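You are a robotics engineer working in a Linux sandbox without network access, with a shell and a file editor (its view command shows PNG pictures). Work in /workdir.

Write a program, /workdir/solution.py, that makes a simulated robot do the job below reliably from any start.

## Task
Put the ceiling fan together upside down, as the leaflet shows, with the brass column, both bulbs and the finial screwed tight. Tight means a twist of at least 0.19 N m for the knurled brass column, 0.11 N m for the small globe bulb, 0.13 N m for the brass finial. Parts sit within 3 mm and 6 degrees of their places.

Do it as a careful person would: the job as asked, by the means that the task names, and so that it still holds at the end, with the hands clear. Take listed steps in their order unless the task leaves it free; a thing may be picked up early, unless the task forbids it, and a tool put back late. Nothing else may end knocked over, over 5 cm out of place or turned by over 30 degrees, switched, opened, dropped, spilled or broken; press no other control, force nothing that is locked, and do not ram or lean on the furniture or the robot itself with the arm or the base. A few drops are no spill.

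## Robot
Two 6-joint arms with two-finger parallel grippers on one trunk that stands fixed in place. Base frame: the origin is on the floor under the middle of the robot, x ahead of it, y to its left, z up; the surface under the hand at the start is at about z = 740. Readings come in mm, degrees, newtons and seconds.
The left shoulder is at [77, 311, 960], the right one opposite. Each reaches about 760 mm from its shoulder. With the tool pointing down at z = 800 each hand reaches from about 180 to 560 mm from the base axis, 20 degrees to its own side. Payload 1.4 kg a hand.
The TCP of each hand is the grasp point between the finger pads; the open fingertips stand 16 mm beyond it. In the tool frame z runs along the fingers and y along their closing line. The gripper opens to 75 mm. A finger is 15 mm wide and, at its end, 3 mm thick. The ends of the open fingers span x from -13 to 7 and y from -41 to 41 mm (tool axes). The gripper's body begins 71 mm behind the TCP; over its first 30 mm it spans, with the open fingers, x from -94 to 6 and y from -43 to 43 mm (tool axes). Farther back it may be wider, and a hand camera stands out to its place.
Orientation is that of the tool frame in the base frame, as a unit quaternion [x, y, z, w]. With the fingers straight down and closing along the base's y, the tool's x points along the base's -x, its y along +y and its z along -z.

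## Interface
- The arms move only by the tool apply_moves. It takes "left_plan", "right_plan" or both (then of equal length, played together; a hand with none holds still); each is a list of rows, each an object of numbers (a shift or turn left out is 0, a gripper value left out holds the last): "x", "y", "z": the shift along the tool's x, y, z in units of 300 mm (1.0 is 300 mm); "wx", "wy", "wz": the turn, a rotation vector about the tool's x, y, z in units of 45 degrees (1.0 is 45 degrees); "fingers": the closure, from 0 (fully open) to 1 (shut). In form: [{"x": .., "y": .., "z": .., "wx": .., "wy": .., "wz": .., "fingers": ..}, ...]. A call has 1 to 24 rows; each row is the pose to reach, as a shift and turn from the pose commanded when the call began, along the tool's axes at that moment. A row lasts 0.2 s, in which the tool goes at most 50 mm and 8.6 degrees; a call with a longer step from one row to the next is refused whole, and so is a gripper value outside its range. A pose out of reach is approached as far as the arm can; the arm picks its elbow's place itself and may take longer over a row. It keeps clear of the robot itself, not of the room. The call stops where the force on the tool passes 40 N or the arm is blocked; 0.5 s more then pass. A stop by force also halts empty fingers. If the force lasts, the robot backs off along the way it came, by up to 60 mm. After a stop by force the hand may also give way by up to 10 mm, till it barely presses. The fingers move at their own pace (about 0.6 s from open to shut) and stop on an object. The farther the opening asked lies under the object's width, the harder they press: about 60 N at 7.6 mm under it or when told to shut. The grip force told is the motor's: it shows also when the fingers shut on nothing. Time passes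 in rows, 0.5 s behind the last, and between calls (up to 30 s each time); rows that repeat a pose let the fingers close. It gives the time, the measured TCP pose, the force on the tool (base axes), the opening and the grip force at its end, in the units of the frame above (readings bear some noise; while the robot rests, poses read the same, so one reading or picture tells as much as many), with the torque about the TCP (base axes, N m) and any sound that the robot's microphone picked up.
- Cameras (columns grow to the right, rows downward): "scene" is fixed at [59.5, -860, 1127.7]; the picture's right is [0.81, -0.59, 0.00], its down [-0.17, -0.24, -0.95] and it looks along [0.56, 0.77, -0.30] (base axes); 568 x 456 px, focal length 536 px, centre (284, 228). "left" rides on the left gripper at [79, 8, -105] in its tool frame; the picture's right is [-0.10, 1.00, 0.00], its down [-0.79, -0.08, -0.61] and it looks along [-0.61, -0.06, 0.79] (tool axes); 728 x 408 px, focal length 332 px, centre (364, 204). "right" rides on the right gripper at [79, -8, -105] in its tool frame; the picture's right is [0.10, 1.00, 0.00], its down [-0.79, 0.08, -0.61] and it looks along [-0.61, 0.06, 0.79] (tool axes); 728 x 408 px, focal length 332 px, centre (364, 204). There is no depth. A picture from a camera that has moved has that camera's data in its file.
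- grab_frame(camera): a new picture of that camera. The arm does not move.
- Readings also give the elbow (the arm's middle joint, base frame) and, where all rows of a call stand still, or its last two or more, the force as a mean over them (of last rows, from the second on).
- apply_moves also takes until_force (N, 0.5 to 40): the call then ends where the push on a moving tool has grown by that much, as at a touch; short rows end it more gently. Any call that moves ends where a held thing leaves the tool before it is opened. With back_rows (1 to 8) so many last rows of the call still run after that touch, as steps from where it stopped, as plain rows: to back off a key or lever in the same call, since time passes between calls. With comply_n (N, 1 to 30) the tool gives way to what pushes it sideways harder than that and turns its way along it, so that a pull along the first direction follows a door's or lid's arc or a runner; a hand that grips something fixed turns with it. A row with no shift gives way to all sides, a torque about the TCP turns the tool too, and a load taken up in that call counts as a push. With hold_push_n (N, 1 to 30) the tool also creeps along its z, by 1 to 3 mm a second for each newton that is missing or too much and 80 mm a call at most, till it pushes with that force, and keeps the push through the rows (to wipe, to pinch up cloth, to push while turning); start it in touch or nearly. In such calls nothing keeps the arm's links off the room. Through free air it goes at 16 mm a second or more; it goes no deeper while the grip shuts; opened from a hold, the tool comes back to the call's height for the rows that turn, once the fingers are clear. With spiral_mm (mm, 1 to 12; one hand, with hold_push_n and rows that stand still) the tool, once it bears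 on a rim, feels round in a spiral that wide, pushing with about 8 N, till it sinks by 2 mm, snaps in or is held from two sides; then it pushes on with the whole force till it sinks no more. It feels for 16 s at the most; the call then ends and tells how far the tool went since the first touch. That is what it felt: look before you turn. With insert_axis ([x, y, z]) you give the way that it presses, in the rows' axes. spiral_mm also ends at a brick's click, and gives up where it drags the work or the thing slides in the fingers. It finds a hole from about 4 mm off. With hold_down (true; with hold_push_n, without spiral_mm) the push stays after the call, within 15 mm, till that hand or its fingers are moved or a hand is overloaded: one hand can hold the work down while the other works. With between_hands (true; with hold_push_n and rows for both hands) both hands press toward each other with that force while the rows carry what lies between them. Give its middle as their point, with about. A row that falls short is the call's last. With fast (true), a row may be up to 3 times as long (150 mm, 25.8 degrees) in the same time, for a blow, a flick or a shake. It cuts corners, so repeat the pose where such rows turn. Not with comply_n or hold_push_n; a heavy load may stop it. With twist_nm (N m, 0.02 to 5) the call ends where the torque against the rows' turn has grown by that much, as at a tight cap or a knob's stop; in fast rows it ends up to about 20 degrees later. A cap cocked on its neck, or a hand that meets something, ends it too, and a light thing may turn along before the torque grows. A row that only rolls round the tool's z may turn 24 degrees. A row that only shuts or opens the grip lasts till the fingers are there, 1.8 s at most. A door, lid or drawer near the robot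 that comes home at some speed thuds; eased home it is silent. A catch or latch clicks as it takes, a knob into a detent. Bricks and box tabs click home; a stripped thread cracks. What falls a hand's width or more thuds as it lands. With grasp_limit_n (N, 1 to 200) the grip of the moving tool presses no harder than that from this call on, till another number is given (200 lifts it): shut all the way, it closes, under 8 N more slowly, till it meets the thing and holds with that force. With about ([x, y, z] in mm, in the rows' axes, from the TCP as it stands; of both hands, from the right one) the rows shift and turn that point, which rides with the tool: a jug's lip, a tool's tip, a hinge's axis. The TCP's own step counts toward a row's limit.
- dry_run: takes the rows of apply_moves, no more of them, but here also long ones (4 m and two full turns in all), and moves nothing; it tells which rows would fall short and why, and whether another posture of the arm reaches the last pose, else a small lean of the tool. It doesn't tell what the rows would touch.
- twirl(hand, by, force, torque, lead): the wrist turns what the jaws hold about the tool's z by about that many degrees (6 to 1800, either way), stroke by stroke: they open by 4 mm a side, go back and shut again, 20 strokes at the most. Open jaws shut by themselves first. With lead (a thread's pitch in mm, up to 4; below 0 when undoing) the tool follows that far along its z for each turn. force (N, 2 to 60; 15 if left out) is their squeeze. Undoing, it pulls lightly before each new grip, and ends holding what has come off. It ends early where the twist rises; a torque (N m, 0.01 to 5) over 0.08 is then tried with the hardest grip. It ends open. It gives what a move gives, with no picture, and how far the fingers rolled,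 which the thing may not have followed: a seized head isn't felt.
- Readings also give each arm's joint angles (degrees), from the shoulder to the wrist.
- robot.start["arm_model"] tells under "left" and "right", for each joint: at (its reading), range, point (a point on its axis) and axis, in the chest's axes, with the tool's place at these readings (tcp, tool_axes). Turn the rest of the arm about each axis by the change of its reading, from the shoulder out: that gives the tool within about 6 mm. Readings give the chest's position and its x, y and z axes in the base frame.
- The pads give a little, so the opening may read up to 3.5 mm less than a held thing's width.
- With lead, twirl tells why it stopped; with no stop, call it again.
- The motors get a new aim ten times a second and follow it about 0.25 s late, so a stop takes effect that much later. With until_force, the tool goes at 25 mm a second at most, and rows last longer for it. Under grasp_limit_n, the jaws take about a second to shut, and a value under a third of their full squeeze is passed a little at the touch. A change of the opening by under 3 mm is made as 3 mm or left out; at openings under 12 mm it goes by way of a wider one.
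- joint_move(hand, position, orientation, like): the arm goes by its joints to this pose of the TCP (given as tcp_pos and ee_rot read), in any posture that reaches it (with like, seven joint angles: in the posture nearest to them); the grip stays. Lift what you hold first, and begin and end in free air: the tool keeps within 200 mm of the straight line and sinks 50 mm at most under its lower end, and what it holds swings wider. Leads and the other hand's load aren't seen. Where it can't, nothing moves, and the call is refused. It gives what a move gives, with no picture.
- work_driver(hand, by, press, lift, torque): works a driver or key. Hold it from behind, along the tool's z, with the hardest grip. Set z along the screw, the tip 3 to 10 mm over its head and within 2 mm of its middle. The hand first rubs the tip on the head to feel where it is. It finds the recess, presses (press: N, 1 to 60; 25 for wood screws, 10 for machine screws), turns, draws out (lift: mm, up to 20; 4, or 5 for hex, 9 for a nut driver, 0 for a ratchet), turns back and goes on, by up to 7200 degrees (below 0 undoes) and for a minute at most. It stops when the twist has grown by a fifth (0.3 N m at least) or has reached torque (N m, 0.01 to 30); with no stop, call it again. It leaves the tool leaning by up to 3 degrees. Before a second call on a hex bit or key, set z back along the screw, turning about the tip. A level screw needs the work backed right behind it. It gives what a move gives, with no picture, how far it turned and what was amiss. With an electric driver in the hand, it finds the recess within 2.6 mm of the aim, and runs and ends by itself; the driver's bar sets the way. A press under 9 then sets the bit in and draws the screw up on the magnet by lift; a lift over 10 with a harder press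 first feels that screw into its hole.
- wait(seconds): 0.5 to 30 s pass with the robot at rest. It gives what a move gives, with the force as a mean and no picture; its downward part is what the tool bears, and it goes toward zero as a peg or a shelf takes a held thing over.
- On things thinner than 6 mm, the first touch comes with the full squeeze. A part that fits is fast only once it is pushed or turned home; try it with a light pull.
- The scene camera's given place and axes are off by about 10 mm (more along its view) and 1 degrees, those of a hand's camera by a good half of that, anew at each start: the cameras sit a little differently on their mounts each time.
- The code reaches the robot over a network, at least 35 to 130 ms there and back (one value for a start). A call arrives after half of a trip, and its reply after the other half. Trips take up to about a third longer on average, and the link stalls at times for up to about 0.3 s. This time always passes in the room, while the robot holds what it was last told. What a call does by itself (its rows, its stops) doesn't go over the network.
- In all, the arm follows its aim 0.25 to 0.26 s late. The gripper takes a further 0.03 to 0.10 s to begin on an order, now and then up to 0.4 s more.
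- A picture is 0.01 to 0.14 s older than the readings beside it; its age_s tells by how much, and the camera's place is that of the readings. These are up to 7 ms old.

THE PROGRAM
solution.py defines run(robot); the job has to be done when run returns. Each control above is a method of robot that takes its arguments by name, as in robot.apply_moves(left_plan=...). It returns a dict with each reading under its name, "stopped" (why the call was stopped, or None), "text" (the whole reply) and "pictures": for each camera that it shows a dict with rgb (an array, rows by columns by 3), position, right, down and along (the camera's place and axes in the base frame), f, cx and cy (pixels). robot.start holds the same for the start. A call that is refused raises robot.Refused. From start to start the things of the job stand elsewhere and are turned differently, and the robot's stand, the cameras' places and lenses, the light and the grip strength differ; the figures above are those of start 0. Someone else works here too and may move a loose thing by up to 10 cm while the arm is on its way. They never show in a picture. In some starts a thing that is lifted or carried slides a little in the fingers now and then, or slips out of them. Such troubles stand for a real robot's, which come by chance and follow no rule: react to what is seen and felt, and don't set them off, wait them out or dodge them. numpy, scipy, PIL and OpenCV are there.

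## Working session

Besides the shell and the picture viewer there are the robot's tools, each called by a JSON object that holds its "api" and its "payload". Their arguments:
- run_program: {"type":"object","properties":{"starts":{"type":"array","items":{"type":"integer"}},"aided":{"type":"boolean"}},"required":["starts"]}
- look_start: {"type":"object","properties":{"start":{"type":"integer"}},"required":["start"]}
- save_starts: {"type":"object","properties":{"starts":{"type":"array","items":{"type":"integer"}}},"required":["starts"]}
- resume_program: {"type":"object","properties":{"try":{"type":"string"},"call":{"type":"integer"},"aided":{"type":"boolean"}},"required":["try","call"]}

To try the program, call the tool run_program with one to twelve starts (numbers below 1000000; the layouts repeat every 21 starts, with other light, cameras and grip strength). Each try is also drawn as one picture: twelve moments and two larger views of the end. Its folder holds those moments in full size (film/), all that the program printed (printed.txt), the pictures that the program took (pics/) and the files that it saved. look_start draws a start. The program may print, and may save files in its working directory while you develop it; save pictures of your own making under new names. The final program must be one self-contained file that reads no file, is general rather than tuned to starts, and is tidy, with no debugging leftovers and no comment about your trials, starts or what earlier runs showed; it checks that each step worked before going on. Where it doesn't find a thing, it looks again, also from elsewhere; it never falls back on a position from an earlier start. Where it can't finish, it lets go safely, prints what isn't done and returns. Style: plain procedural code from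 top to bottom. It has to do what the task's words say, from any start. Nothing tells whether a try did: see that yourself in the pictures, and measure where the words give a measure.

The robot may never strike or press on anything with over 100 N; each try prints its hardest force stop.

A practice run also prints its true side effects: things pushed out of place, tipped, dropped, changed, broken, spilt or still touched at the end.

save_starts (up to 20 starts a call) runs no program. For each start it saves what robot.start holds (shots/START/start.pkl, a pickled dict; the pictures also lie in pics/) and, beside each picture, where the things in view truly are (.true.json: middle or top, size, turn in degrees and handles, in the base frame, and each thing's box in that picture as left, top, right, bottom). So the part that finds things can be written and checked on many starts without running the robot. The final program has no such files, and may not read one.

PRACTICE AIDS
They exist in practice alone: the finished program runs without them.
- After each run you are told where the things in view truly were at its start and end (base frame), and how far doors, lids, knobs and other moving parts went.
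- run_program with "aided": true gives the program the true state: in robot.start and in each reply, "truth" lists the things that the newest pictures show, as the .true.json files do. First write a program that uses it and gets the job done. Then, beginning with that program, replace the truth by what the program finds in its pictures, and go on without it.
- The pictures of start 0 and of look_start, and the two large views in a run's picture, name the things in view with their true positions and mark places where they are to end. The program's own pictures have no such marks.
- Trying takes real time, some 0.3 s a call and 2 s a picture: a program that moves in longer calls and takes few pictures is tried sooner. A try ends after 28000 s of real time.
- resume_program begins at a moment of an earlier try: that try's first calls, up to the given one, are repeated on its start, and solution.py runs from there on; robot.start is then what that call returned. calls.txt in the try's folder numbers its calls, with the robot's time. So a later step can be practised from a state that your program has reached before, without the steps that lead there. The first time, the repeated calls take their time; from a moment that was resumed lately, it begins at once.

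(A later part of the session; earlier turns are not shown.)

```bash
cd /workdir; cat src/l_hand.py src/m_screw.py
```

```text
# ---------------------------------------------------------------- taking and laying down

def rise(hand, way, least):
    """Moves the hand along a way, by at least so much and on till it has room."""
    angles = angles_for(hand, shift(np.outer(np.arange(10, 141, 10), way)) @ tool_of(hand))
    room = clearance(hand, angles, scene_of(arm=other_hand(hand)), reach=15)
    blocked = (leeway(angles) < -3) | (room < np.maximum.accumulate(room).clip(0, 8) - 3) & (np.maximum.accumulate(room) > 0)
    scores = np.where(np.maximum.accumulate(blocked), -np.inf, room + np.minimum(np.arange(10, 141, 10), least))
    follow(hand, angles[:scores.argmax() + 1], 0.35, free=False)


def leave(hand):
    rise(hand, retreat(tool_of(hand)), 50)


def approach(hand, name, grasp):
    """Brings the open fingers round a part, by way of a close look at it."""
    park(other_hand(hand))
    set_fingers(hand, GRIPS[kind_of(name)].opening)
    tool = pose_of_frame(name) @ grasp
    way = retreat(tool)
    travel(hand, angles_for(hand, shift(way * LIFTS[-1]) @ tool))
    scan(hand, name)
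    if name not in job.frames:
        raise Failed("the %s is not where it was" % name)
    if is_loose(name):
        level(name)
        change = six_of(inv(tool) @ pose_of_frame(name) @ grasp)
        if length(change[:3]) > 15 or length(change[3:]) > 20 or not grasp_comfort(hand, name, pose_of_frame(name), grasp[None])[0]:
            raise Failed("the %s lies otherwise than it seemed" % name)
    slide(hand, shift(way * 18) @ pose_of_frame(name) @ grasp)
    if look(hand, name).share < 0.25 and is_loose(name):
        raise Failed("the %s is not where it was" % name)
    for _ in range(3):
        slide(hand, pose_of_frame(name) @ grasp, 0.3)
        look(hand, name)
        if length((tool_of(hand) - pose_of_frame(name) @ grasp)[:3, 3]) < 2.2:
            break


def close_on(hand, name, squeeze=None):
    """Shuts the fingers on a part and returns its pose in the hand."""
    own = GRIPS[kind_of(name)]
    set_fingers(hand, 0, squeeze or own.squeeze)
    if not grips(hand, name):
        raise Failed("the fingers did not get the %s" % name)
    hold = inv(tool_of(hand)) @ pose_of_frame(name)
    return shift(-apply(hold, own.point) * Y) @ hold


def take(hand, name, grasp):
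    approach(hand, name, grasp)
    if is_loose(name):
        job.taken_from = pose_of_frame(name)
    attach(name, hand, close_on(hand, name), [1.5, 0.7, 1.5, 2, 3, 2])
    rise(hand, Z, 40)
    check_hold(hand, name)


def posture_for(hand, name, pose):
    """The angles at which the held part has this pose."""
    return angles_for(hand, pose @ inv(job.frames[name][1]))


def carry(hand, name, pose):
    travel(hand, posture_for(hand, name, pose))
    check_hold(hand, name)


def lay_down(hand, name, pose):
    """Lays the held part on the felt. The fingers stay round it till it has come to rest."""
    own = GRIPS[kind_of(name)]
    carry(hand, name, shift(35 * Z) @ pose)
    slide(hand, shift(6 * Z) @ pose @ inv(job.frames[name][1]), 0.25)
    if apply(pose_of_frame(name) - pose, own.point)[2] > 15:
        job.shunned.append(body_of(name, pose))
        raise Failed("something lies where the %s was to go" % name)
    slide(hand, shift(-1.5 * Z) @ pose @ inv(job.frames[name][1]), 0.25, push=-1.5 * Z, free=False)
    laid = shift(((pose_of_frame(name) - pose)[:3, 3]) * [1, 1, 0]) @ pose
    set_fingers(hand, own.width + 4)
    attach(name, *resting_place(name, inv(pose_of_frame("board")) @ laid))
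    pause(1)
    set_fingers(hand, own.opening)
    look(hand, name)
    leave(hand)
    scan(hand, name)


def plan_move(name):
    """The hand, grasp and new pose with which a loose part is best moved."""
    level(name)
    grasps, merit = moving_grasps(name)
    return best_move(name, HANDS, grasps, [merit * grasp_comfort(hand, name, pose_of_frame(name), grasps) for hand in HANDS])[1:]


def move_aside(name):
    hand, grasp, pose = plan_move(name)
    if hand is None:
        raise Failed("the %s is out of reach" % name)
    take(hand, name, grasp)
    lay_down(hand, name, pose)


def miss_of_motor(goal):
    """The shift, and the turn in degrees, that would bring the motor to a pose."""
    now = pose_of_frame("motor")
    return (goal - now)[:2, 3], turn_of(goal @ inv(now))[2]


def shove(goal):
    """Slides and turns the motor to a pose by its spindle, taking some of its weight."""
    for tries in range(4):
        way, angle = miss_of_motor(goal)
        if length(way) < 10 + 4 * tries and abs(angle) < 5 + 1.5 * tries:
            return
        hand, grasp, pose = best_shove(goal)
        if hand is None:
            break
        approach(hand, "motor", grasp)
        hold = close_on(hand, "motor")
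        for effort in (0.9, 1, 1.2, 1.4):
            way, angle = miss_of_motor(pose)
            if length(way) < 8 and abs(angle) < 4:
                break
            push = effort * unit(np.r_[way, 0.8 * angle]) * [7.5, 7.5, 0.28]
            slide(hand, pose @ inv(hold), 0.35, push=np.r_[push[:2], 8], twist=push[2], free=False)
            follow(hand, angles_for(hand, [shift(((pose @ inv(hold) - tool_of(hand))[2, 3]) * Z) @ tool_of(hand)]), free=False)
            now = inv(pose_of_frame("board")) @ tool_of(hand) @ hold
            attach("motor", "board", shift(now[:3, 3] * [1, 1, 0]) @ spin(Z, heading(now[:3, 0])), [5, 5, 0.2, 0.1, 0.1, 4])
            look(hand)
        set_fingers(hand, GRIPS["motor"].opening)
        loosen("motor", [1.5, 1.5, 0, 0, 0, 1.5])
        leave(hand)
        scan(hand)
    else:
        way, angle = miss_of_motor(goal)
        if length(way) < 25 and abs(angle) < 11:
            return
    raise Failed("the motor can't be brought into place")


# ---------------------------------------------------------------- seating a part

def seat_pose(name):
    """The part's seat, turned as the part now is, as far as it may be."""
    carrier, pose = job.seats[name]
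    pose = pose_of_frame(carrier) @ pose
    turned = heading((inv(pose) @ pose_of_frame(name))[:3, 0])
    return pose @ spin(Z, turned if is_round(name) else turned - wrap(turned, 180))


def offset(name):
    """Where a part's tip is from its place in the seat, and how the part is turned from that."""
    pose, now, tip = seat_pose(name), pose_of_frame(name), SEATS[kind_of(name)].tip
    return np.r_[apply(now, tip) - apply(pose, tip), turn_of(now @ inv(pose))]


def tip_rates(hand, name, angles):
    """How the held part's tip moves with each joint, in mm a degree."""
    links = true_links(hand, angles)
    tip = apply(links[6] @ job.frames[name][1], SEATS[kind_of(name)].tip)
    return np.radians(np.cross(joint_axes(links), tip - links[:6, :3, 3])).T


def look_twice(hand, name):
    """Looks at the held part with the hand's own camera, and then from the side with the other one."""
    look(hand, name)
    check_hold(hand, name, other_hand(hand))


def hover_posture(hand, name):
    """The posture from which the shoulder alone brings the part down into the mouth of its seat."""
    angles = posture_for(hand, name, shift(SEATS[kind_of(name)].entry * Z) @ seat_pose(name))
    angles[1] += 7 / tip_rates(hand, name, angles)[2, 1]
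    return angles


def line_up(hand, name, farther):
    """Brings the part just over the mouth of its seat: first with all joints, then finely with the wrist."""
    own = SEATS[kind_of(name)]
    slide(hand, true_links(hand, hover_posture(hand, name) - [0.3, 0.6, 0.6, 0.7, 0.6, 0.6])[6], 0.3)
    look_twice(hand, name)
    for _ in range(4):
        goal = hover_posture(hand, name)
        settle(hand, goal)
        errors = job.angles[hand] - goal
        miss = tip_rates(hand, name, goal) @ errors
        if length(miss[:2]) < 2.5 and abs(miss[2]) < 3 and np.abs(errors).max() < 0.7:
            break
    look_twice(hand, name)
    for _ in range(10):
        rates = tip_rates(hand, name, job.angles[hand])
        aim = own.entry * Z + farther * unit(-rates[:, 3] * [1, 1, 0])
        trim = np.linalg.solve(rates[:, [1, 3, 4]], aim - offset(name)[:3])[1:]
        misses = (rates[:2, 3:5] - np.outer(rates[:2, 1], rates[2, 3:5]) / rates[2, 1]) * trim
        if length(misses.sum(1)) < own.slack:
            break
        settle(hand, job.angles[hand] + np.r_[0, 0, 0, trim, 0], 3 + np.flatnonzero(length(misses.T) > 0.45 * own.slack))


def sink(hand, name, depth):
    """Lowers the held part with the shoulder alone."""
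    rows = 3 + int(abs(depth) / 6)
    change = np.eye(6)[1] * -depth / tip_rates(hand, name, job.angles[hand])[2, 1]
    drive(hand, job.angles[hand] + np.outer(np.arange(1, rows + 1) / rows, change), free=False)


def rub(hand, name):
    """Rubs a part that rests on the rim of its seat from side to side, so that it finds its way in."""
    rates = tip_rates(hand, name, job.angles[hand])
    out, sweeps = unit(-rates[:, 3] * [1, 1, 0]), np.arange(1, 19) / 3
    way = np.outer(sweeps / 3, out) + np.outer(1.6 * np.arcsin(np.sin(sweeps * np.pi)), np.cross(Z, out)) - 2.5 * Z
    rows = np.tile(job.angles[hand], (len(way), 1))
    rows[:, [1, 3, 4]] += np.linalg.solve(rates[:, [1, 3, 4]], way.T).T
    drive(hand, rows, push=-Z, free=False)


def enter(hand, name, pose):
    """Gets the held part into the mouth of its seat. After misses, it aims a little farther and nearer."""
    own = SEATS[kind_of(name)]
    for farther in (0, 0, 1.5, -1.5, 0, 3, -3):
        line_up(hand, name, farther)
        for _ in range(2):
            sink(hand, name, offset(name)[2] - own.entry + 7)
            if not own.entry - min(own.depth, 5) < offset(name)[2] < own.entry - 2:
                break
        if offset(name)[2] > own.entry - min(own.depth / 2, 3.5):
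            rub(hand, name)
        look_twice(hand, name)
        entered = offset(name)[2] < own.entry - min(own.depth - 2.7, 3.5) and length(offset(name)[:2]) < 2 + 2 * own.slack
        if entered and (kind_of(name) not in THREADS or bites(hand, name)):
            return
        slide(hand, shift((own.entry + 14 - offset(name)[2]) * Z) @ tool_of(hand), 0.3, free=False)
        swing(hand, name, turn_of(pose @ inv(seat_pose(name)))[2])
    raise Failed("the %s won't go in" % name)


def lower(hand, name):
    """Lets an entered part down onto its seat, pressing harder where it catches."""
    push = 1
    while push < 9:
        height = offset(name)[2]
        goal = shift(max(height - 20, -4) * Z) @ seat_pose(name)
        slide(hand, goal @ inv(job.frames[name][1]), 0.15, push=-push * Z, free=False)
        if not 1 < offset(name)[2] < height - 3:
            look_twice(hand, name)
            if offset(name)[2] < 1.5:
                return
            push *= 2
    raise Failed("the %s won't go down" % name)


def make_sure(hand, name):
    """Looks whether a part is still in its seat."""
    for _ in range(2):
        seen = look(hand, name)
        if seen.share > 0.25 or seen.amount < plain_amount(name):
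            return
        loosen(name, SEATS[kind_of(name)].play + [0, 0, 3, 0, 0, 0])
    forget(name)
    raise Failed("the %s has not stayed in its seat" % name)


def let_go(hand, name):
    """Opens the fingers from a part that the fan now bears, and takes the hand away."""
    carrier = job.seats[name][0]
    height = max(offset(name)[2], 0) if kind_of(name) in THREADS else 0
    pose = shift(height * Z) @ inv(pose_of_frame(carrier)) @ seat_pose(name)
    set_fingers(hand, GRIPS[kind_of(name)].width + 12)
    attach(name, carrier, pose, SEATS[kind_of(name)].play)
    look(other_hand(hand), name)
    look(hand, name)
    leave(hand)
    look(other_hand(hand), name)
    make_sure(hand, name)


# ---------------------------------------------------------------- screwing
# The arms can't stand a hand upright over the fan. So a slanting hand rolls the loose part down its thread
# between the fingers, and then grips it and swings round its axis to tighten it.

MARGIN = 0.12       # N m more than tight, as the joints' friction shows in the twist that is read


def swing(hand, name, angle, **options):
    """Swings the hand round a part's axis."""
    if abs(angle) > 3:
        turns = spin(Z, np.linspace(0, angle, int(abs(angle) / 3) + 2)[1:], seat_pose(name)[:3, 3])
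        follow(hand, angles_for(hand, turns @ tool_of(hand)), 0.4, free=False, **options)


def bites(hand, name):
    """Turns an entered part into its thread, and tries with a light pull whether that holds it."""
    swing(hand, name, -SWING, push=-3 * Z)
    follow(hand, [job.angles[hand]], free=False)
    tool, height = tool_of(hand), offset(name)[2]
    slide(hand, shift(10 * Z) @ tool, 0.2, push=Z, free=False)
    look_twice(hand, name)
    if offset(name)[2] > height + 5:
        return False
    slide(hand, tool, 0.3, free=False)
    look_twice(hand, name)
    return True


def roll(hand, name, grasp):
    """Strokes a part with the left finger going out and with the right one coming back, which turns it clockwise."""
    tool = shift(-THREADS[kind_of(name)].below * Z) @ pose_of_frame(name) @ grasp
    out = unit(tool[:3, 2] * [1, 1, 0])
    places = np.r_[0, np.tile([0, 0.25, 0.75, 1, 1, 0.75, 0.25, 0], 5), 0]
    sides = np.r_[0, np.tile(np.repeat([-1, 1], 4), 5), 0]
    drive(hand, angles_for(hand, shift(np.outer(places, out) * STROKE) @ tool),
          push=3.5 * np.outer(sides, np.cross(Z, out)), free=False)


def roll_down(hand, name, grasp):
    """Rolls a part down till it is home or sinks no more."""
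    advance, heights = THREADS[kind_of(name)].advance, [np.inf, offset(name)[2]]
    set_fingers(hand, GRIPS[kind_of(name)].width + 4)
    for _ in range(16):
        roll(hand, name, grasp)
        carrier, pose = job.frames[name]
        job.frames[name] = (carrier, shift(-np.clip(heights[-1], 0, advance) * Z) @ pose)
        loosen(name, [0, 0, 0.7 * advance, 0, 0, 0])
        make_sure(hand, name)
        heights.append(offset(name)[2])
        if not 0.3 < heights[-1] < heights[-3] - 0.5 * advance:
            return


def twist_of(hand, axis):
    """The twist with which the hand is turning clockwise about an upright axis through this point."""
    lever = (tool_of(hand)[:3, 3] - axis) / 1000
    return job.reply[hand + "_torque"][2] + np.cross(lever, job.reply[hand + "_contact_force"])[2]


def tighten(hand, name, wanted, before):
    """Grips a part hard and swings it round, step by step, till it bears the wanted twist. Returns the twist reached."""
    close_on(hand, name, THREADS[kind_of(name)].squeeze)
    tool, axis, angle, twist = tool_of(hand), seat_pose(name)[:3, 3], 0.0, 0.0
    while angle < SWING and twist < wanted:
        step = np.clip(30 * (wanted - max(twist, before)), 3, 8)
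        angles = np.linspace(angle, min(angle + step, SWING), 3)[1:]
        drive(hand, angles_for(hand, spin(Z, -angles, axis) @ tool), twist=-max(twist, 0), free=False)
        angle, twist = angles[-1], twist_of(hand, axis)
        if twist > wanted:
            pause()
            twist = (twist + twist_of(hand, axis)) / 2
    set_fingers(hand, GRIPS[kind_of(name)].width + 12)
    return twist


def screw_tight(name):
    """Screws a part down till it bears more than the tight twist. Much more than that would turn the whole fan."""
    hand, rolling, gripping = best_turning_grasp(name)
    approach(hand, name, rolling)
    tight, margin, twist = THREADS[kind_of(name)].tight, MARGIN, 0.0
    for _ in range(20):
        if twist < 0.11:
            roll_down(hand, name, rolling)
        slide(hand, pose_of_frame(name) @ gripping, 0.3)
        twist = tighten(hand, name, tight + margin, twist)
        loosen("motor", [0.5, 0.5, 0, 0, 0, 1])
        slide(hand, pose_of_frame(name) @ rolling, 0.3)
        make_sure(hand, name)
        if twist >= tight + margin:
            leave(hand)
            make_sure(hand, name)
            if offset(name)[2] > 4:
                raise Failed("the %s binds before it is home" % name)
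            return
        if twist > tight + 0.05:
            margin = max(margin - 0.02, 0.06)
    raise Failed("the %s does not get tight" % name)
```

```bash
cd /workdir; cat src/z_run.py src/e_kin.py src/i_find.py
```

```text
# ---------------------------------------------------------------- the job
# Far sockets are out of reach, so the motor is turned between the paddles. For each paddle in turn:
# how far the motor has been turned by then, and the bearing of its socket.

PADDLE_TURNS = {"paddle 2": (0, -84), "paddle 1": (90, -84), "paddle 3": (78, 84), "paddle 4": (114, -150)}
LAST_TURN = 139     # brings both lamps within good reach


def clear_hands():
    """Lays down what the hands hold, and takes them out of the way."""
    for hand in HANDS:
        for name in riders(hand):
            if not grips(hand, name):
                forget(name)
                continue
            rise(hand, Z, 20)
            pose = best_move(name, [hand], inv(job.frames[name][1])[None], [np.ones(1)])[3]
            lay_down(hand, name, job.taken_from if pose is None else pose)
        if job.reply[hand + "_grasp_force"] > 2:
            set_fingers(hand, min(opening_of(hand) + 12, 75))
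        if clearance(hand, job.angles[hand], scene_of()) < 12:
            leave(hand)
    for hand in HANDS:
        park(hand)
        scan(hand)


def persist(step, *arguments):
    """Tries a step again and again, clearing the hands in between, till the same thing has gone wrong too often."""
    troubles = []
    while True:
        try:
            if troubles:
                clear_hands()
            return step(*arguments)
        except Failed as trouble:
            troubles.append(str(trouble))
            if troubles.count(str(trouble)) > 4 or len(troubles) > 14:
                raise


def make_ready(name):
    """Moves a part that is in the fan's way, or that could not be taken once the paddles are on."""
    for _ in range(3):
        find(name)
        level(name)
        in_way = gap_of(name, pose_of_frame(name), swept_by_fan(), 10) < 6
        if not in_way and later_comfort(name, pose_of_frame(name)) >= 0.12:
            return
        hand, grasp, pose = plan_move(name)
        if hand is None or not in_way and later_comfort(name, pose) < 0.12:
            return
        take(hand, name, grasp)
        lay_down(hand, name, pose)


def tidy():
    for name in ORDER[4:]:
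        persist(make_ready, name)


def choose_seat(name):
    own, bearing = SEATS[kind_of(name)], heading(pose_of_frame("motor")[:3, 0])
    pose = shift(own.height * Z)
    if name == "pan":
        pose = pose @ spin(Z, -90 * round(bearing / 90))
    if kind_of(name) == "bulb":
        side = np.sign(pose_of_frame("pan")[1, 1]) * (1 if name == "bulb 1" else -1)
        pose = pose @ shift(side * LAMP_AT * Y)
    job.seats[name] = (own.carrier, pose)


def is_seated(name):
    """Whether a part is down in its seat, or on its thread."""
    return (name in job.frames and job.frames[name][0] == job.seats[name][0]
            and (kind_of(name) in THREADS or offset(name)[2] < 2.3))


def put_in(name):
    """Takes a part, if need be by way of a handier spot, and seats it in the fan."""
    score, hand, grasp = best_fitting_grasp(name)
    if score < 0.02:
        move_aside(name)
        score, hand, grasp = best_fitting_grasp(name)
    if hand is None:
        raise Failed("no hand can bring the %s to its seat" % name)
    take(hand, name, grasp)
    score, pose = best_seat_pose(hand, name, inv(job.frames[name][1]))
    if not score:
        raise Failed("the %s sits badly in the hand" % name)
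    carry(hand, name, shift(SEATS[kind_of(name)].above * Z) @ pose)
    watch(other_hand(hand), name, pose)
    check_hold(hand, name, other_hand(hand))
    enter(hand, name, pose)
    if kind_of(name) not in THREADS:
        lower(hand, name)
    let_go(hand, name)
    if not is_seated(name):
        raise Failed("the %s sits too high" % name)


def fit_paddle(name, nominal):
    find(name)
    if not is_seated(name):
        shove(best_stand(name, nominal))
        put_in(name)


def fit_paddles():
    choose_site()
    bearing = heading(pose_of_frame("motor")[:3, 0])
    first = bearing + wrap(PADDLE_TURNS["paddle 2"][1] - 45 - bearing, 90)
    for name, (turned, bearing) in PADDLE_TURNS.items():
        socket = 45 + 90 * round((bearing - first - turned - 45) / 90)
        job.seats[name] = ("motor", spin(Z, socket) @ shift(SOCKET_AT, 0, SEATS["paddle"].height))
        tidy()
        persist(fit_paddle, name, job.site @ spin(Z, first + turned))
        job.done.append(name)
    tidy()
    persist(shove, job.site @ spin(Z, first + LAST_TURN))


def fit_part(name):
    find(name)
    if not is_seated(name):
        put_in(name)
    if kind_of(name) in THREADS:
        screw_tight(name)


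def sort_bulbs():
    """Makes the bulb that lies farther to the left the first, which goes into the left lamp."""
    if pose_of_frame("bulb 1")[1, 3] < pose_of_frame("bulb 2")[1, 3]:
        for table in (job.frames, job.slots):
            table["bulb 1"], table["bulb 2"] = table["bulb 2"], table["bulb 1"]


def begin(robot):
    job.robot, job.done, job.shunned, job.seats, job.last_seen, job.aims = robot, [], [], {}, {}, {}
    job.more_lead = {hand: np.zeros((2, 6)) for hand in HANDS}
    begin_tracking(robot.start)
    for hand in HANDS:
        aim_at_rest(hand)


def run(robot):
    begin(robot)
    try:
        persist(survey)
        for name in NAMES:
            persist(find, name)
        sort_bulbs()
        fit_paddles()
        for name in ORDER[4:]:
            choose_seat(name)
            persist(fit_part, name)
            job.done.append(name)
    except Failed as trouble:
        print("Stopped, as %s. Not done: %s." % (trouble, ", ".join(name for name in ORDER if name not in job.done)))
    try:
        persist(clear_hands)
    except Failed as trouble:
        print("The hands are not clear, as %s." % trouble)


# ---------------------------------------------------------------- the arms' joints
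# Both arms are alike. Each link has an offset and an axis; the fifth angle counts from straight ahead.

HANDS = ("left", "right")
SHOULDERS = dict(left=np.array([60.0, 300, 960]), right=np.array([60.0, -300, 960]))
LINKS = [(0 * X, Z), (20 * X, Y), (264 * Z, Y), (245 * Z - 60 * X, Y), (74.2 * Z, X), (0 * X, Z)]
TOOL = np.array([44, 0, 166.1])
LOWEST, HIGHEST = np.array([-120, -88, 22, -88, -88, -118]), np.array([120, 118, 175, 88, 88, 118])


def link_poses(hand, angles):
    """The poses of the six links and the tool."""
    poses = [shift(SHOULDERS[hand])]
    for k, (offset, axis) in enumerate(LINKS):
        poses.append(poses[-1] @ shift(offset) @ spin(axis, angles[..., k]))
    return np.stack(poses[1:] + [poses[-1] @ shift(TOOL)], -3)


def joint_angles(hand, tool):
    """The angles that give this pose of the tool; out of reach, the elbow comes out straight."""
    wrist = apply(tool, -TOOL) - SHOULDERS[hand]
    swing = heading(wrist)
    axes = spin(Z, -swing) @ tool
    lean = np.arctan2(axes[..., 0, 2], axes[..., 2, 2])
    out = length(wrist[..., :2]) - 20 - 74.2 * np.sin(lean)
    up = wrist[..., 2] - 74.2 * np.cos(lean)
    upper, fore = 264, np.hypot(60, 245)
    elbow = np.arccos(np.clip((out ** 2 + up ** 2 - upper ** 2 - fore ** 2) / (2 * upper * fore), -1, 1))
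    shoulder = np.arctan2(out, up) - np.arctan2(fore * np.sin(elbow), upper + fore * np.cos(elbow))
    elbow = elbow + np.arctan2(60, 245)
    angles = [np.radians(swing), shoulder, elbow, lean - shoulder - elbow,
              -np.arcsin(np.clip(axes[..., 1, 2], -1, 1)), np.arctan2(axes[..., 1, 0], axes[..., 1, 1])]
    return wrap(np.degrees(np.stack(angles, -1)))


def joint_axes(poses):
    return np.stack([rotate(poses[..., k, :, :], axis) for k, (_, axis) in enumerate(LINKS)], -2)


def joint_torques(poses, point, force, moment=0 * Z):
    """What a force (N) at a point and a moment (N m) come to at each joint."""
    levers = (np.asarray(point)[..., None, :] - poses[..., :6, :3, 3]) / 1000
    return (joint_axes(poses) * (np.cross(levers, force) + moment)).sum(-1)


# ---------------------------------------------------------------- finding the parts
# Tints are brightness, red over green and green over blue, as logarithms against the felt's. Each kind of part
# has a spot with the tints that it may show there, and ways to rest, each with the headings to try.

TINTS = dict(felt=(0, 0, 0), shadow=(-0.5, 0.04, 0.03), white=(0.12, -0.07, -0.13), black=(-1.1, -0.06, -0.14),
             red=(-0.5, 0.16, -0.14), amber=(0.1, 0.17, 0.36), brass=(-0.55, 0.26, 1.0))
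SPOTS = dict(motor=(130 * Z, "black"), pan=(3 * Z + 28 * X, "white"), cover=(10 * Z - 42 * X, "white"),
             shade=(50 * Z, "amber"), column=(28 * Z, "brass"), paddle=(170 * X, "red white"),
             washer=(6 * Z - 10 * X, "black"), bulb=(38.6 * Z, "white"), finial=(9 * Z, "brass"))
RESTS = dict(motor=[(np.eye(4), range(0, 90, 15))], pan=[(np.eye(4), range(0, 180, 20))],
             cover=[(np.eye(4), [0])], shade=[(np.eye(4), [0])], washer=[(np.eye(4), [0])],
             column=[(np.eye(4), [0]), (shift(12.05 * Z) @ spin(Y, 90) @ shift(-28 * Z), range(0, 360, 15))],
             bulb=[(shift(16 * Z) @ spin(Y, 74) @ shift(-38.6 * Z), range(0, 360, 20))],
             finial=[(np.eye(4), [0]), (shift(12 * Z) @ spin(Y, 90) @ shift(-9 * Z), range(0, 360, 20))],
             paddle=[(shift(5 * Z) @ spin(Y, 4) @ spin(X, -11) @ shift(-170 * X), range(0, 360, 5))])
STANDS = [shift(-200.3, y, 24.4) @ spin(Y, 3) for y in (-450, -325, 325, 450)]
NAMES = ["motor", "shade", "pan", "cover", "column", "paddle 1", "paddle 2", "paddle 3", "paddle 4",
         "washer", "finial", "bulb 1", "bulb 2"]


def grid(half_x, half_y, step):
    x, y = np.meshgrid(np.arange(-half_x, half_x + 1, step), np.arange(-half_y, half_y + 1, step))
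    return np.c_[x.ravel(), y.ravel(), np.zeros(x.size)]


def tints_at(picture, points, blinds):
    """The tints at these points in the camera's frame, and which of the points are in plain view."""
    pixels = project(picture, points)
    shown = inside(picture, pixels) & (points[:, 2] > 25)
    for shape, pose, margin in blinds:
        shown[shown] = ~hidden(apply(inv(pose), points[shown]), inv(pose)[:3, 3], shape, margin)
    columns, rows = np.round(pixels * shown[:, None]).astype(int).T
    return np.log(picture["rgb"][rows, columns] + 4) @ [[0.5, 1, 0], [0.5, -1, 1], [0, 0, -1]], shown


def resting_place(name, pose):
    """A part's place on the board. On the felt its height and tilt are known; over the edge or beside it, less so."""
    extent = np.abs(apply(pose, skin_of(SHAPES[kind_of(name)]))).max(0)
    if name == "motor":
        return "board", pose, [30, 30, 0.2, 0.1, 0.1, 8]
    if kind_of(name) == "paddle":
        return "board", pose, [6, 6, 5, 6, 6, 4]
    if extent[0] > 241 or extent[1] > 516:
        return "board", shift(-4 * Z) @ pose, [6, 6, 4, 14, 14, 10]
    tilt = 0.2 if pose[2, 2] > 0.999 else 1.5
    return "board", pose, [6, 6, 0.3, tilt, tilt, 10]


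def unclaimed(name, spots):
    """Which spots on the board may be a paddle's own: those of no other one, and at first only on its stand's side."""
    free = (spots[:, 1] * STANDS[int(name[-1]) - 1][1, 3] > 0) | (name in job.last_seen)
    for other, stand in zip(ORDER, STANDS):
        pose = inv(pose_of_frame("board")) @ pose_of_frame(other) if other in job.frames else stand
        free &= (other == name) | (length((spots - apply(pose, SPOTS["paddle"][0]))[:, :2]) > 50)
    return free


def likely_poses(picture, camera, name):
    """Resting poses on the board at which the picture shows the tint and the lines of a part, the best first."""
    back = inv(pose_of_frame(camera + " camera"))
    board = back @ pose_of_frame("board")
    blinds = [(shape, back @ pose, margin + 3) for shape, pose, margin in blinds_for(camera, name)]
    tints, shown = tints_at(picture, apply(board, grid(230, 500, 20)), blinds)
    if shown.sum() < 10:
        return []
    palette = np.median(tints[shown], 0) + np.array(list(TINTS.values()))
    (spot, own), found = SPOTS[kind_of(name)], []
    for rest, headings in RESTS[kind_of(name)]:
        points = grid(252, 620, 4) - 24 * X + Z * apply(rest, spot)[2]
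        seen, height = apply(board, points), inv(board)[2, 3]
        tints, shown = tints_at(picture, seen * height / max(height - points[0, 2], 1), blinds)
        nearest = np.array(list(TINTS))[length((tints[:, None] - palette) * [0.25, 1, 1]).argmin(1)]
        points = points[shown & np.isin(nearest, own.split()) & (length(seen) < 650)]
        points = points[unclaimed(name, points)] if kind_of(name) == "paddle" else points
        tiles = np.unique(points // 90, axis=0, return_inverse=True)[1].ravel()
        for tile in np.flatnonzero(np.bincount(tiles) > 2):
            for turned in spin(Z, list(headings)) @ rest:
                poses = shift(points[tiles == tile] - apply(turned, spot)) @ turned
                lines = visible_lines(picture, SHAPES[kind_of(name)], board @ poses[len(poses) // 2], [])
                if lines["weights"].sum() > 8:
                    some = {key: values[::1 + len(values) // 50] for key, values in lines.items()}
                    scores = (overlap(picture, some, board @ poses, 2.5) - 0.3) * np.sqrt(lines["weights"].sum())
                    found.append((scores.max(), poses[scores.argmax()]))
    return [pose for _, pose in sorted(found, key=lambda pair: -pair[0])[:10]]


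def plain_amount(name):
    """How much of a part's lines has to be in view to tell whether it is there."""
    return 16 if WEIGHTS.get(kind_of(name), 20) < 0.5 else 40


def hunt(picture, camera, name):
    """Searches a picture for a part whose place is not known. A paddle is sought in its stand first.

    A part that was lost over its seat may also be in it.
    """
    if kind_of(name) == "paddle":
        attach(name, "board", STANDS[int(name[-1]) - 1], [1.5, 1.5, 1, 2, 1.5, 2])
        seen = fit(picture, camera, name)
        if seen.share > 0.4 and seen.amount > 50:
            return sight(picture, camera, name)
        del job.frames[name]
        if seen.amount < 50:
            return seen
    places = [resting_place(name, pose) for pose in likely_poses(picture, camera, name)]
    if name in job.seats and name in job.last_seen:
        carrier, pose = job.seats[name]
        if length((job.last_seen[name] - apply(pose_of_frame(carrier) @ pose, middle_of(name)))[:2]) < 25:
            places.append((carrier, shift(2 * Z) @ pose, SEATS[kind_of(name)].play + [0, 0, 3, 0, 0, 0]))
    if places:
        seen = try_places(picture, camera, name, places)
        if seen.share > 0.42 and seen.amount > plain_amount(name):
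            return sight(picture, camera, name)
        del job.frames[name]
        return seen
```

```bash
cd /workdir; cat src/f_track.py; cat dev/hooks.py dev/variants.py dev/fake.py dev/both.sh dev/head.py; cat solution.py
```

```text
# ---------------------------------------------------------------- keeping track
# One Kalman filter holds the errors of both arms, of the cameras' mounts and of every part's pose.
# Each frame rides on a parent: the world, a hand or another part. Its error is a nudge about its
# middle along the parent's axes. An arm's errors are, per joint, an offset, a flex under load
# and a play that changes as it moves, and then a shift of its shoulder.

ARM_MEAN = np.r_[np.zeros(6), [0, 0.02, 0.04, 0.5, 1.2, 0.3], np.zeros(9)]
PLAY = np.array([0.06, 0.06, 0.08, 0.15, 0.15, 0.15])
ARM_SPREAD = np.r_[[0.5, 0.6, 0.6, 3, 1.5, 2], [0.01, 0.04, 0.08, 0.3, 0.7, 0.5], PLAY, [8, 6, 6]]


def reserve(name, spread):
    """Gives a name its share of the filter, with errors that are independent of all others."""
    if name not in job.slots:
        job.slots[name] = slice(len(job.cov), len(job.cov) + len(spread))
        job.cov = np.pad(job.cov, (0, len(spread)))
    slot = job.slots[name]
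    job.cov[slot] = job.cov[:, slot] = 0
    job.cov[slot, slot] = np.diag(np.square(spread))


def attach(name, parent, pose, spread):
    """Says where a frame is on its parent, and how far off that may be."""
    job.frames[name] = (parent, pose)
    reserve(name, spread)


def loosen(name, spread):
    """Allows for a frame having moved by about so much."""
    slot = job.slots[name]
    job.cov[slot, slot] += np.diag(np.square(spread))


def middle_of(name):
    return MIDDLES.get(kind_of(name), 0 * Z)


def parts():
    return [name for name in job.frames if kind_of(name) in SHAPES]


def riders(parent):
    return [name for name in parts() if job.frames[name][0] == parent]


def load_torques(hand, poses):
    """The joint torques from the weight of what the hand holds."""
    torques = 0 * poses[..., :6, 0, 0]
    for name in riders(hand):
        point = apply(poses[..., 6, :, :] @ job.frames[name][1], middle_of(name))
        torques = torques + joint_torques(poses, point, -WEIGHTS[kind_of(name)] * Z)
    return torques


def weight_torques(hand, angles):
    """The joint torques from the weight of the arm and its load."""
    poses = link_poses(hand, angles)
    return (load_torques(hand, poses) + joint_torques(poses, apply(poses[..., 6, :, :], [-35, 0, -120]), -9 * Z)
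            + joint_torques(poses, poses[..., 3, :3, 3], -12 * Z) * [1, 1, 1, 0, 0, 0])


def angle_errors(hand, angles):
    offsets, flex, play = job.errors[hand][:18].reshape(3, 6)
    return offsets + flex * weight_torques(hand, angles) + play


def true_links(hand, angles):
    """Where the links truly are when the joints read these angles."""
    return shift(job.errors[hand][18:]) @ link_poses(hand, angles + angle_errors(hand, angles))


def angles_for(hand, tool):
    """What the joints have to read for the tool to be truly at this pose."""
    angles = joint_angles(hand, shift(-job.errors[hand][18:]) @ tool)
    return angles - angle_errors(hand, angles - job.errors[hand][:6])


def twist_map(pose):
    """Turns a small nudge along a pose's axes and about its origin into one in the base frame."""
    axes = pose[:3, :3]
    return np.block([[axes, np.radians(np.cross(pose[:3, 3], axes.T)).T], [0 * axes, axes]])


def pose_of_frame(name):
    if name in HANDS:
        return true_links(name, job.angles[name])[6]
    return np.eye(4) if name == "world" else pose_of_frame(job.frames[name][0]) @ job.frames[name][1]


def rates_of(name):
    """How a frame moves with each error in the filter."""
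    if name == "world":
        return np.zeros((6, len(job.cov)))
    if name in HANDS:
        poses, rates = true_links(name, job.angles[name]), rates_of("world")
        twists = np.c_[np.radians(np.cross(poses[:6, :3, 3], joint_axes(poses))), joint_axes(poses)].T
        rates[:, job.slots[name]] = np.c_[twists, twists * weight_torques(name, job.angles[name]), twists, np.eye(6, 3)]
        return rates
    parent, pose = job.frames[name]
    rates = rates_of(parent)
    rates[:, job.slots[name]] = twist_map(pose_of_frame(parent) @ shift(apply(pose, middle_of(name))))
    return rates


def correct(errors):
    for hand in HANDS:
        job.errors[hand] = job.errors[hand] + errors[job.slots[hand]]
    for name, (parent, pose) in job.frames.items():
        job.frames[name] = (parent, nudge(errors[job.slots[name]], apply(pose, middle_of(name))) @ pose)


def take_readings(reply):
    """Notes a reply's readings. The finely read TCP sharpens the rounded angles."""
    job.reply = reply
    for hand in HANDS:
        read = np.delete(reply[hand + "_joint angles"], 2) - [0, 0, 0, 0, 90, 0]
        angles = read * ([-1, 1, 1, 1, -1, -1] if hand == "left" else 1)
        poses = link_poses(hand, angles)
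        rates = np.radians(np.cross(joint_axes(poses), poses[6, :3, 3] - poses[:6, :3, 3]))
        angles += rates @ np.linalg.solve(rates.T @ rates + np.eye(3), reply[hand + "_tcp_pos"] - poses[6, :3, 3])
        kept = np.exp(-max(0, np.abs(angles - job.angles.get(hand, angles)).max() - 0.2) / 12)
        play = job.slots[hand].start + np.arange(12, 18)
        job.errors[hand][12:18] *= kept
        job.cov[play] *= kept
        job.cov[:, play] *= kept
        job.cov[play, play] += (1 - kept ** 2) * PLAY ** 2
        job.angles[hand] = angles


def opening_of(hand):
    return int(round(job.reply[hand + "_opening"]))


def bodies_of(hand, opening=None):
    """The shapes that move with an arm, each with the number of its link and its pose on that link."""
    gripper = gripper_shape(opening_of(hand) if opening is None else int(opening))
    return ([(shape, link, np.eye(4)) for link, shape in [*ARM_SHAPES.items(), (6, WRISTS[hand]), (6, gripper)]]
            + [(SHAPES[kind_of(name)], 6, job.frames[name][1]) for name in riders(hand)])


def arm_shapes(hand):
    links = true_links(hand, job.angles[hand])
    return [(shape, links[link] @ pose) for shape, link, pose in bodies_of(hand)[:5]]


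def blinds_for(camera, name):
    """What may hide a part from a camera, in the base frame."""
    blinds = [(SHAPES[kind_of(other)], pose_of_frame(other), -0.4) for other in parts() if other != name]
    for hand in HANDS:
        blinds += [(*arm_shapes(hand)[4], 1.0)] if hand == camera else [(*body, 2.0) for body in arm_shapes(hand)]
    return blinds


def view_of(camera, name):
    """A part's shape, its pose and its blinds, in the camera's frame. A hand's name means its fingers."""
    back = inv(pose_of_frame(camera + " camera"))
    if name in HANDS:
        return finger_outline(name, opening_of(name)), back @ pose_of_frame(name), []
    blinds = [(shape, back @ pose, margin) for shape, pose, margin in blinds_for(camera, name)]
    return SHAPES[kind_of(name)], back @ pose_of_frame(name), blinds


def fit(picture, camera, name):
    """Fits a part to the picture within what is known of its place, and learns nothing yet."""
    shape, pose, blinds = view_of(camera, name)
    middle = apply(pose, middle_of(name))
    rates = inv(twist_map(pose_of_frame(camera + " camera") @ shift(middle)))
    rates = rates @ (rates_of(name) - rates_of(camera + " camera"))
    ray, far = unit(middle), length(middle)
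    prior = rates @ job.cov @ rates.T + np.diag([(0.0006 * far) ** 2] * 3 + [0.25 ** 2] * 3)
    prior[:3, :3] += np.outer(ray, ray) * (0.005 * far) ** 2
    six, posterior, amount, share = align(picture, shape, pose, middle, prior, blinds)
    return SimpleNamespace(six=six, gain=job.cov @ rates.T @ inv(prior), narrowed=prior - posterior, amount=amount,
                           share=share, evidence=amount * (share - 0.3) - six @ inv(prior) @ six / 8)


def sight(picture, camera, name, enough=0.4):
    """Looks for a part about where it should be, and learns from it if it is there."""
    for attempt in range(2):
        seen = fit(picture, camera, name)
        if seen.share < enough:
            break
        correct(seen.gain @ seen.six)
        if attempt or max(length(seen.six[:3]) / 8, length(seen.six[3:]) / 4) < 1:
            job.cov = job.cov - seen.gain @ seen.narrowed @ seen.gain.T
            job.cov = (job.cov + job.cov.T) / 2
            break
    return seen


def try_places(picture, camera, name, places, favour=0.0):
    """Attaches a part at that (parent, pose, spread) which fits the picture best, and returns the fit.

    The first place is favoured by a share of its lines.
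    """
    fits = []
    for place in places:
        attach(name, *place)
        fits.append(fit(picture, camera, name))
    best = int(np.argmax([seen.evidence + favour * seen.amount * (seen is fits[0]) for seen in fits]))
    attach(name, *places[best])
    return fits[best]


def begin_tracking(start):
    job.slots, job.frames, job.angles, job.cov = {}, {}, {}, np.zeros((0, 0))
    job.errors = {hand: ARM_MEAN.copy() for hand in HANDS}
    for hand in HANDS:
        reserve(hand, ARM_SPREAD)
        attach(hand + " camera", hand, nominal_mount(hand), [5, 4, 6, 0.45, 0.45, 0.45])
    attach("board", "world", shift(560, -25, FELT), [45, 45, 0.2, 0.1, 0.1, 2])
    take_readings(start)
    for hand in HANDS:
        sight(prepare(start["pictures"][hand]), hand, hand)
"""Development hooks: logging of looks and moves. exec'd into the program's globals."""
import copy,traceback
DEV=SimpleNamespace(f=None,n=0,open=None,seen=[],depth=0,truth=[],t0=time.time())
def flush_look():
    if DEV.open:
        cam,before,meta=DEV.open;DEV.open=None
        say('#%d'%DEV.n,cam[0].upper(),'; '.join(s for _,s in DEV.seen))
        after=dict(frames=dict(job.frames),errors=dict(job.errors))
        with open('looks.pkl','ab') as f: pickle.dump((DEV.n,cam,[n for n,_ in DEV.seen],before,after,meta,DEV.truth),f)
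def say(*a):
    flush_look()
    if DEV.f is None: DEV.f=open('trace.txt','w')
    print('%6.1f'%job.reply['t']+' '*DEV.depth,*a,file=DEV.f,flush=True)
def state(h):
    r=job.reply;return 'F%s M%s o%.1f g%.0f'%(fmt(r.get(h+'_mean force',r[h+'_contact_force'])),fmt(r[h+'_torque'],2),r[h+'_opening'],r[h+'_grasp_force'])
def fmt(v,d=1): return '['+' '.join('%g'%(round(float(x),d)+0.0) for x in np.ravel(v))+']'
def snapshot(): return {k:copy.deepcopy(v) for k,v in vars(job).items() if k not in('robot','reply')}|{'reply':{k:v for k,v in job.reply.items() if k not in('pictures','truth')}}
_sight=sight
def sight(picture,camera,name,*a,**k):
    before=pose_of_frame(name);eye=pose_of_frame(camera+' camera');out=_sight(picture,camera,name,*a,**k)
    m=middle_of(name);d=apply(inv(pose_of_frame(camera+' camera'))@pose_of_frame(name),m)-apply(inv(eye)@before,m)
    if out.amount>8: DEV.seen.append((name,'%s %d/%.2f%s'%(name.replace('paddle ','P').replace('bulb ','B'),out.amount,out.share,fmt(d) if length(d)>.75 else '')))
    return out
def picture_from(hand):
    flush_look();r=job.robot.grab_frame(camera=hand);p=r['pictures'][hand];DEV.n+=1;DEV.seen=[];DEV.truth=r.get('truth',[])
    os.makedirs('j',exist_ok=True);cv2.imwrite('j/%d.jpg'%DEV.n,p['rgb'][...,::-1],[cv2.IMWRITE_JPEG_QUALITY,96,cv2.IMWRITE_JPEG_SAMPLING_FACTOR,cv2.IMWRITE_JPEG_SAMPLING_FACTOR_444])
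    before=snapshot();before['cov']=before['cov'].astype(np.float32);DEV.open=(hand,before,{k:p[k] for k in('f','cx','cy')})
    return prepare(p)
def true_of(*kinds): return ' '.join('%s%s y%g t%g'%(KIND[t['name']],fmt(t['centre']),t['yaw'],t['tilt']) for t in DEV.truth if KIND.get(t['name']) in kinds)
_take_readings=take_readings
class TimeUp(Exception): pass
DEV.budget=1e9
def take_readings(reply):
    if time.time()-DEV.t0>DEV.budget: raise TimeUp()
    flush_look();_take_readings(reply)
    for line in reply['text'].split('\n'):
        if re.search('sound|heard|microphone|click|crack|thud',line): say('SOUND',line)
    if reply.get('stopped'): say('STOPPED',reply['stopped'])
import re
def brief(a):
    if isinstance(a,np.ndarray): return fmt(six_of(a),0) if a.shape==(4,4) else fmt(a,1) if a.size<7 else '..'
    return '%.3g'%a if isinstance(a,float) else getattr(a,'__name__',str(a))
def traced(fname,enter=True,after=None):
    f=globals()[fname]
    def g(*a,**k):
        label=fname+' '+' '.join(brief(x) for x in a)
        if enter: say('>',label)
        DEV.depth+=enter
        try: r=f(*a,**k)
        except Failed as e:
            if not hasattr(e,'said'): say('FAILED in',fname,':',e);e.said=True
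            raise
        finally: DEV.depth-=enter
        if after: say('=',fname,after(r,*a))
        return r
    g.__name__=fname;globals()[fname]=g
def at_seat(r,h,n,*a): return fmt(offset(n))+' '+state(h) if n in job.frames else ''
def held(h): return riders(h)[0] if riders(h) else None
for _n in ('put_in','screw_tight','clear_hands','shove','take','lay_down','enter','survey'): traced(_n)
for _n in ('line_up','sink','rub','lower'): traced(_n,False,at_seat)
traced('swing',False,lambda r,h,n,ang,*a:'%g yaw %.1f '%(ang,heading(tool_of(h)[:3,1])-90)+at_seat(r,h,n))
traced('let_go',False,lambda r,h,n,*a:at_seat(r,h,n)+' '+true_of('motor',kind_of(n)))
traced('look_twice',False,at_seat)
traced('settle',False,lambda r,h,g,*a:fmt(job.angles[h]-g,2)+(fmt(offset(held(h))) if held(h) in job.seats else ''))
traced('close_on',False,lambda r,h,n,*a:state(h)+' '+fmt(six_of(r))+' '+true_of(kind_of(n),'motor'))
traced('forget',False,lambda r,n:n)
traced('best_fitting_grasp',False,lambda r,n:'%.2f %s %s'%(r[0],r[1],brief(pose_of_frame(n)@r[2]) if r[1] else ''))
traced('plan_move',False,lambda r,n:'%s %s -> %s'%(n,r[0],brief(r[2]) if r[0] else ''))
traced('best_seat_pose',False,None)
traced('best_turning_grasp',False,lambda r,n:'%s back %.0f pitch %.0f %s'%(r[0],turn_of(r[2]@inv(r[1]))[2],angle_between(r[1][:3,2],-Z),fmt(joint_angles(r[0],pose_of_frame(n)@r[1]),0)))
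traced('roll',False,lambda r,h,n,*a:at_seat(r,h,n))
traced('bites',False,lambda r,h,n:str(r)+' '+at_seat(r,h,n))
traced('make_sure',False,lambda r,h,n:fmt(offset(n))+' '+true_of(kind_of(n)))
traced('twist_of',False,lambda r,h,a:'%.3f yaw %.1f '%(r,heading(tool_of(h)[:3,1])-90)+state(h))
traced('tighten',False,lambda r,h,n,w,b:'%.3f of %.2f'%(r,w))
traced('miss_of_motor',False,lambda r,g:fmt(r[0])+' %.1f '%r[1]+true_of('motor'))
def checkpoint(label):
    with open('state_%s.pkl'%label.replace(' ',''),'wb') as f: pickle.dump((job.robot.n,snapshot()),f)
    say('CHECKPOINT',label,'call',job.robot.n,'cpu %.0f real %.0f'%(time.process_time(),time.time()-DEV.t0))
def resume(robot,run,label):
    n,s=pickle.load(open('/workdir/runs/%s/state_%s.pkl'%(run,label),'rb'))
    for k,v in s.items(): setattr(job,k,v)
    job.robot=Log(robot);job.robot.n=n
_persist=persist
def persist(step,*a):
    if step.__name__ in('fit_part','shove','fit_paddle'): checkpoint(step.__name__[:3]+'_'+(a[0] if isinstance(a[0],str) else str(len(job.done))))
    return _persist(step,*a)
_run=run
def run(robot,body=None):
    try: (body or _run)(Log(robot))
    except TimeUp: say('TIME UP')
    except Exception as e: say('CRASH',traceback.format_exc());print('CRASH',repr(e))
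    say('END',job.done,'cpu %.0f real %.0f'%(time.process_time(),time.time()-DEV.t0))
def body_short(names):
    def body(robot):
        begin(robot);survey()
        for name in ['motor',*names]: persist(find,name)
        if 'bulb 1' in job.frames and 'bulb 2' in job.frames: sort_bulbs()
        job.site=shift(pose_of_frame('motor')[:3,3])
        for name in names: choose_seat(name);persist(fit_part,name);job.done.append(name)
        persist(clear_hands)
    return body
def body_paddles(robot):
    begin(robot);persist(survey)
    for name in NAMES: persist(find,name)
    sort_bulbs();fit_paddles();persist(clear_hands)
BODIES=dict(L=body_short(['cover','pan','column','shade','washer','finial']),C=body_short(ORDER[4:9]),E=body_short(ORDER[4:]),P=body_paddles,S=body_short(['column','shade','washer','finial']),F=body_short(['column','finial']),B=body_short(['cover','pan','bulb 1','bulb 2']))
"""kinematic run of the whole program with perfect perception: python fake.py "[0,1]" seed [v]"""
import os;os.environ['OMP_NUM_THREADS']=os.environ['OPENBLAS_NUM_THREADS']='1'
exec(open('/workdir/dev/y1.py').read().split("if __name__")[0].replace('from lib import *',"exec(open('/workdir/dev/lib.py').read())"))
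V=len(sys.argv)>3;OUT=[];CLOCK=[0]
def note(*a):
    OUT.append(' '.join(map(str,a)))
    if V: print('%5.0f'%CLOCK[0],*a,flush=True)
good=SimpleNamespace(share=.7,amount=100,evidence=10)
def drive(hand,angles,push=0*Z,twist=0.,free=True):
    angles=np.asarray(angles);CLOCK[0]+=.2*(len(angles)+3)+.6
    if leeway(angles).min()<-4: note('LIMIT',hand,leeway(angles).min().round(1),sys._getframe(2).f_code.co_name,sys._getframe(3).f_code.co_name)
    job.angles[hand]=angles[-1].clip(LOWEST,HIGHEST)
    pts=points_of(bodies_of(hand)[1:5],true_links(hand,angles.clip(LOWEST,HIGHEST))).astype(np.float32)
    for n,sc in [(n,[body_of(n)]) for n in parts() if n not in(CUR[0],*riders(hand))]+[('arm',arm_shapes(other_hand(hand)))]:
        g=gaps(pts,sc,5).min()
        if g<(0.5 if CUR[0]!='washer' else -1.5): note('NEAR',hand,n,g.round(1),sys._getframe(2).f_code.co_name,sys._getframe(3).f_code.co_name,CUR[0])
CUR=[None]
def set_fingers(hand,opening,squeeze=200): job.reply[hand+'_opening']=opening or GRIPS[kind_of(CUR[0])].width-1;job.reply[hand+'_grasp_force']=0 if opening else 20;CLOCK[0]+=1.4
def pause(s=.5): pass
def picture_from(h): return None
def sight(*a,**k): return good
def seek(*a): pass
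def check_hold(*a): pass
def tighten(h,n,w,b):
    set_fingers(h,0);swing(h,n,-SWING);set_fingers(h,GRIPS[kind_of(n)].width+12);return 1
def bites(h,n): swing(h,n,-SWING);return True
_approach=approach
def approach(h,n,g): CUR[0]=n;_approach(h,n,g)
_sink=sink
def sink(h,n,d):
    if d>0: _sink(h,n,min(d,offset(n)[2]-SEATS[kind_of(n)].entry+min(SEATS[kind_of(n)].depth,9)))
def wrapf(name,post=None):
    f=globals()[name]
    def g(*a,**k):
        try: r=f(*a,**k)
        except Failed as e:
            if not hasattr(e,'s'): e.s=1;note('FAILED',name,e)
            raise
        if post: post(r,*a)
        return r
    globals()[name]=g
for n in 'route approach put_in shove enter screw_tight move_aside'.split(): wrapf(n)
wrapf('lay_down',lambda r,h,n,p:note('%s->%s%s'%(n,p[:2,3].round().astype(int),'^' if p[2,2]>.99 else '')))
wrapf('best_stand',lambda r,n,p:(V or np.abs(r-p).max()>.01) and note(n,'stand',six_of(shift(-p[:3,3])@r@inv(p)@shift(p[:3,3]))[[0,1,5]].round().astype(int)))
wrapf('best_fitting_grasp',lambda r,n:(V or r[0]<.2) and note('%s %s%.2f'%(n,(r[1] or '-')[0],r[0])))
_btg=best_turning_grasp
wrapf('best_turning_grasp',lambda r,n:V and note('turn %s %s'%(n,r[0][0]),joint_angles(r[0],pose_of_frame(n)@r[1]).round()))
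wrapf('viewpoint',lambda r,*a:r is None and note('no view',CUR[0]))
_watch=watch
def watch(h,n,p):
    _watch(h,n,p)
    if os.environ.get('W'):
        own=SEATS[kind_of(n)];m=apply(p,own.tip)+own.entry*Z;e=pose_of_frame(h+' camera')[:3,3]-m;o=pose_of_frame(other_hand(h)+' camera')[:3,3]-m
        keep=job.angles[other_hand(h)];job.angles[other_hand(h)]=posture_for(other_hand(h),n,shift(own.entry*Z)@p)
        pic=dict(f=332.,centre=np.array([363.5,203.5]),floor=np.zeros((408,728)))
        am=lambda x:visible_lines(pic,*view_of(h,x))['weights'].sum()
        note('W %s d%.0f e%.0f a%.0f n%.0f'%(n,length(e),90-angle_between(e,Z),angle_between(e,o),am(n)));job.angles[other_hand(h)]=keep
exec(open('/workdir/dev/variants.py').read())
if os.environ.get('VAR'):
    def run(r):
        try: BODIES[os.environ['VAR']](r)
        except Failed as e: print('Stopped',e)
for k in eval(sys.argv[1]):
    _s=sight;t0=time.time();OUT.clear();CLOCK[0]=0;setup(k,k+int(sys.argv[2]));job.last_seen={};job.shunned=[]
    def begin(robot): pass
    run(None);print(k,'robot %.0f s, cpu %.0f s:'%(CLOCK[0],time.time()-t0),'' if V else ' | '.join(dict.fromkeys(OUT)).replace('paddle ','P').replace('bulb ','B'),flush=True)
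cd /workdir/dev
(timeout 570 python fake.py "list($1)[::2]" $2 > /tmp/f0.txt 2>&1) & timeout 570 python fake.py "list($1)[1::2]" $2 > /tmp/f1.txt 2>&1; wait; cat /tmp/f0.txt /tmp/f1.txt | sed 's/Not done.*//' | cut -c1-${3:-420}
import os,sys,shutil
os.environ['OMP_NUM_THREADS']=os.environ['OPENBLAS_NUM_THREADS']='1'
sys.path.insert(0,'/workdir/dev')
exec(open('/workdir/dev/lib.py').read())
cv2.setNumThreads(1)
exec(open('/workdir/dev/head.py').read())
START=int(os.getcwd().split('start')[-1])
PLAN={69:('L',.25),71:('L',.12),75:('L',.25),83:('L',.12),78:('C',.12),80:('C',.22)}
VAR,LATE=PLAN.get(START,(None,.12))
_screw_tight=screw_tight
def screw_tight(name):
    global MARGIN
    MARGIN=.12 if name=='column' else LATE
    _screw_tight(name)
exec(compile(open('/workdir/dev/hooks.py').read(),'hooks','exec'))
exec(open('/workdir/dev/variants.py').read())
DEV.budget=100*60
_go=run
def run(robot): _go(robot,BODIES.get(VAR))
```

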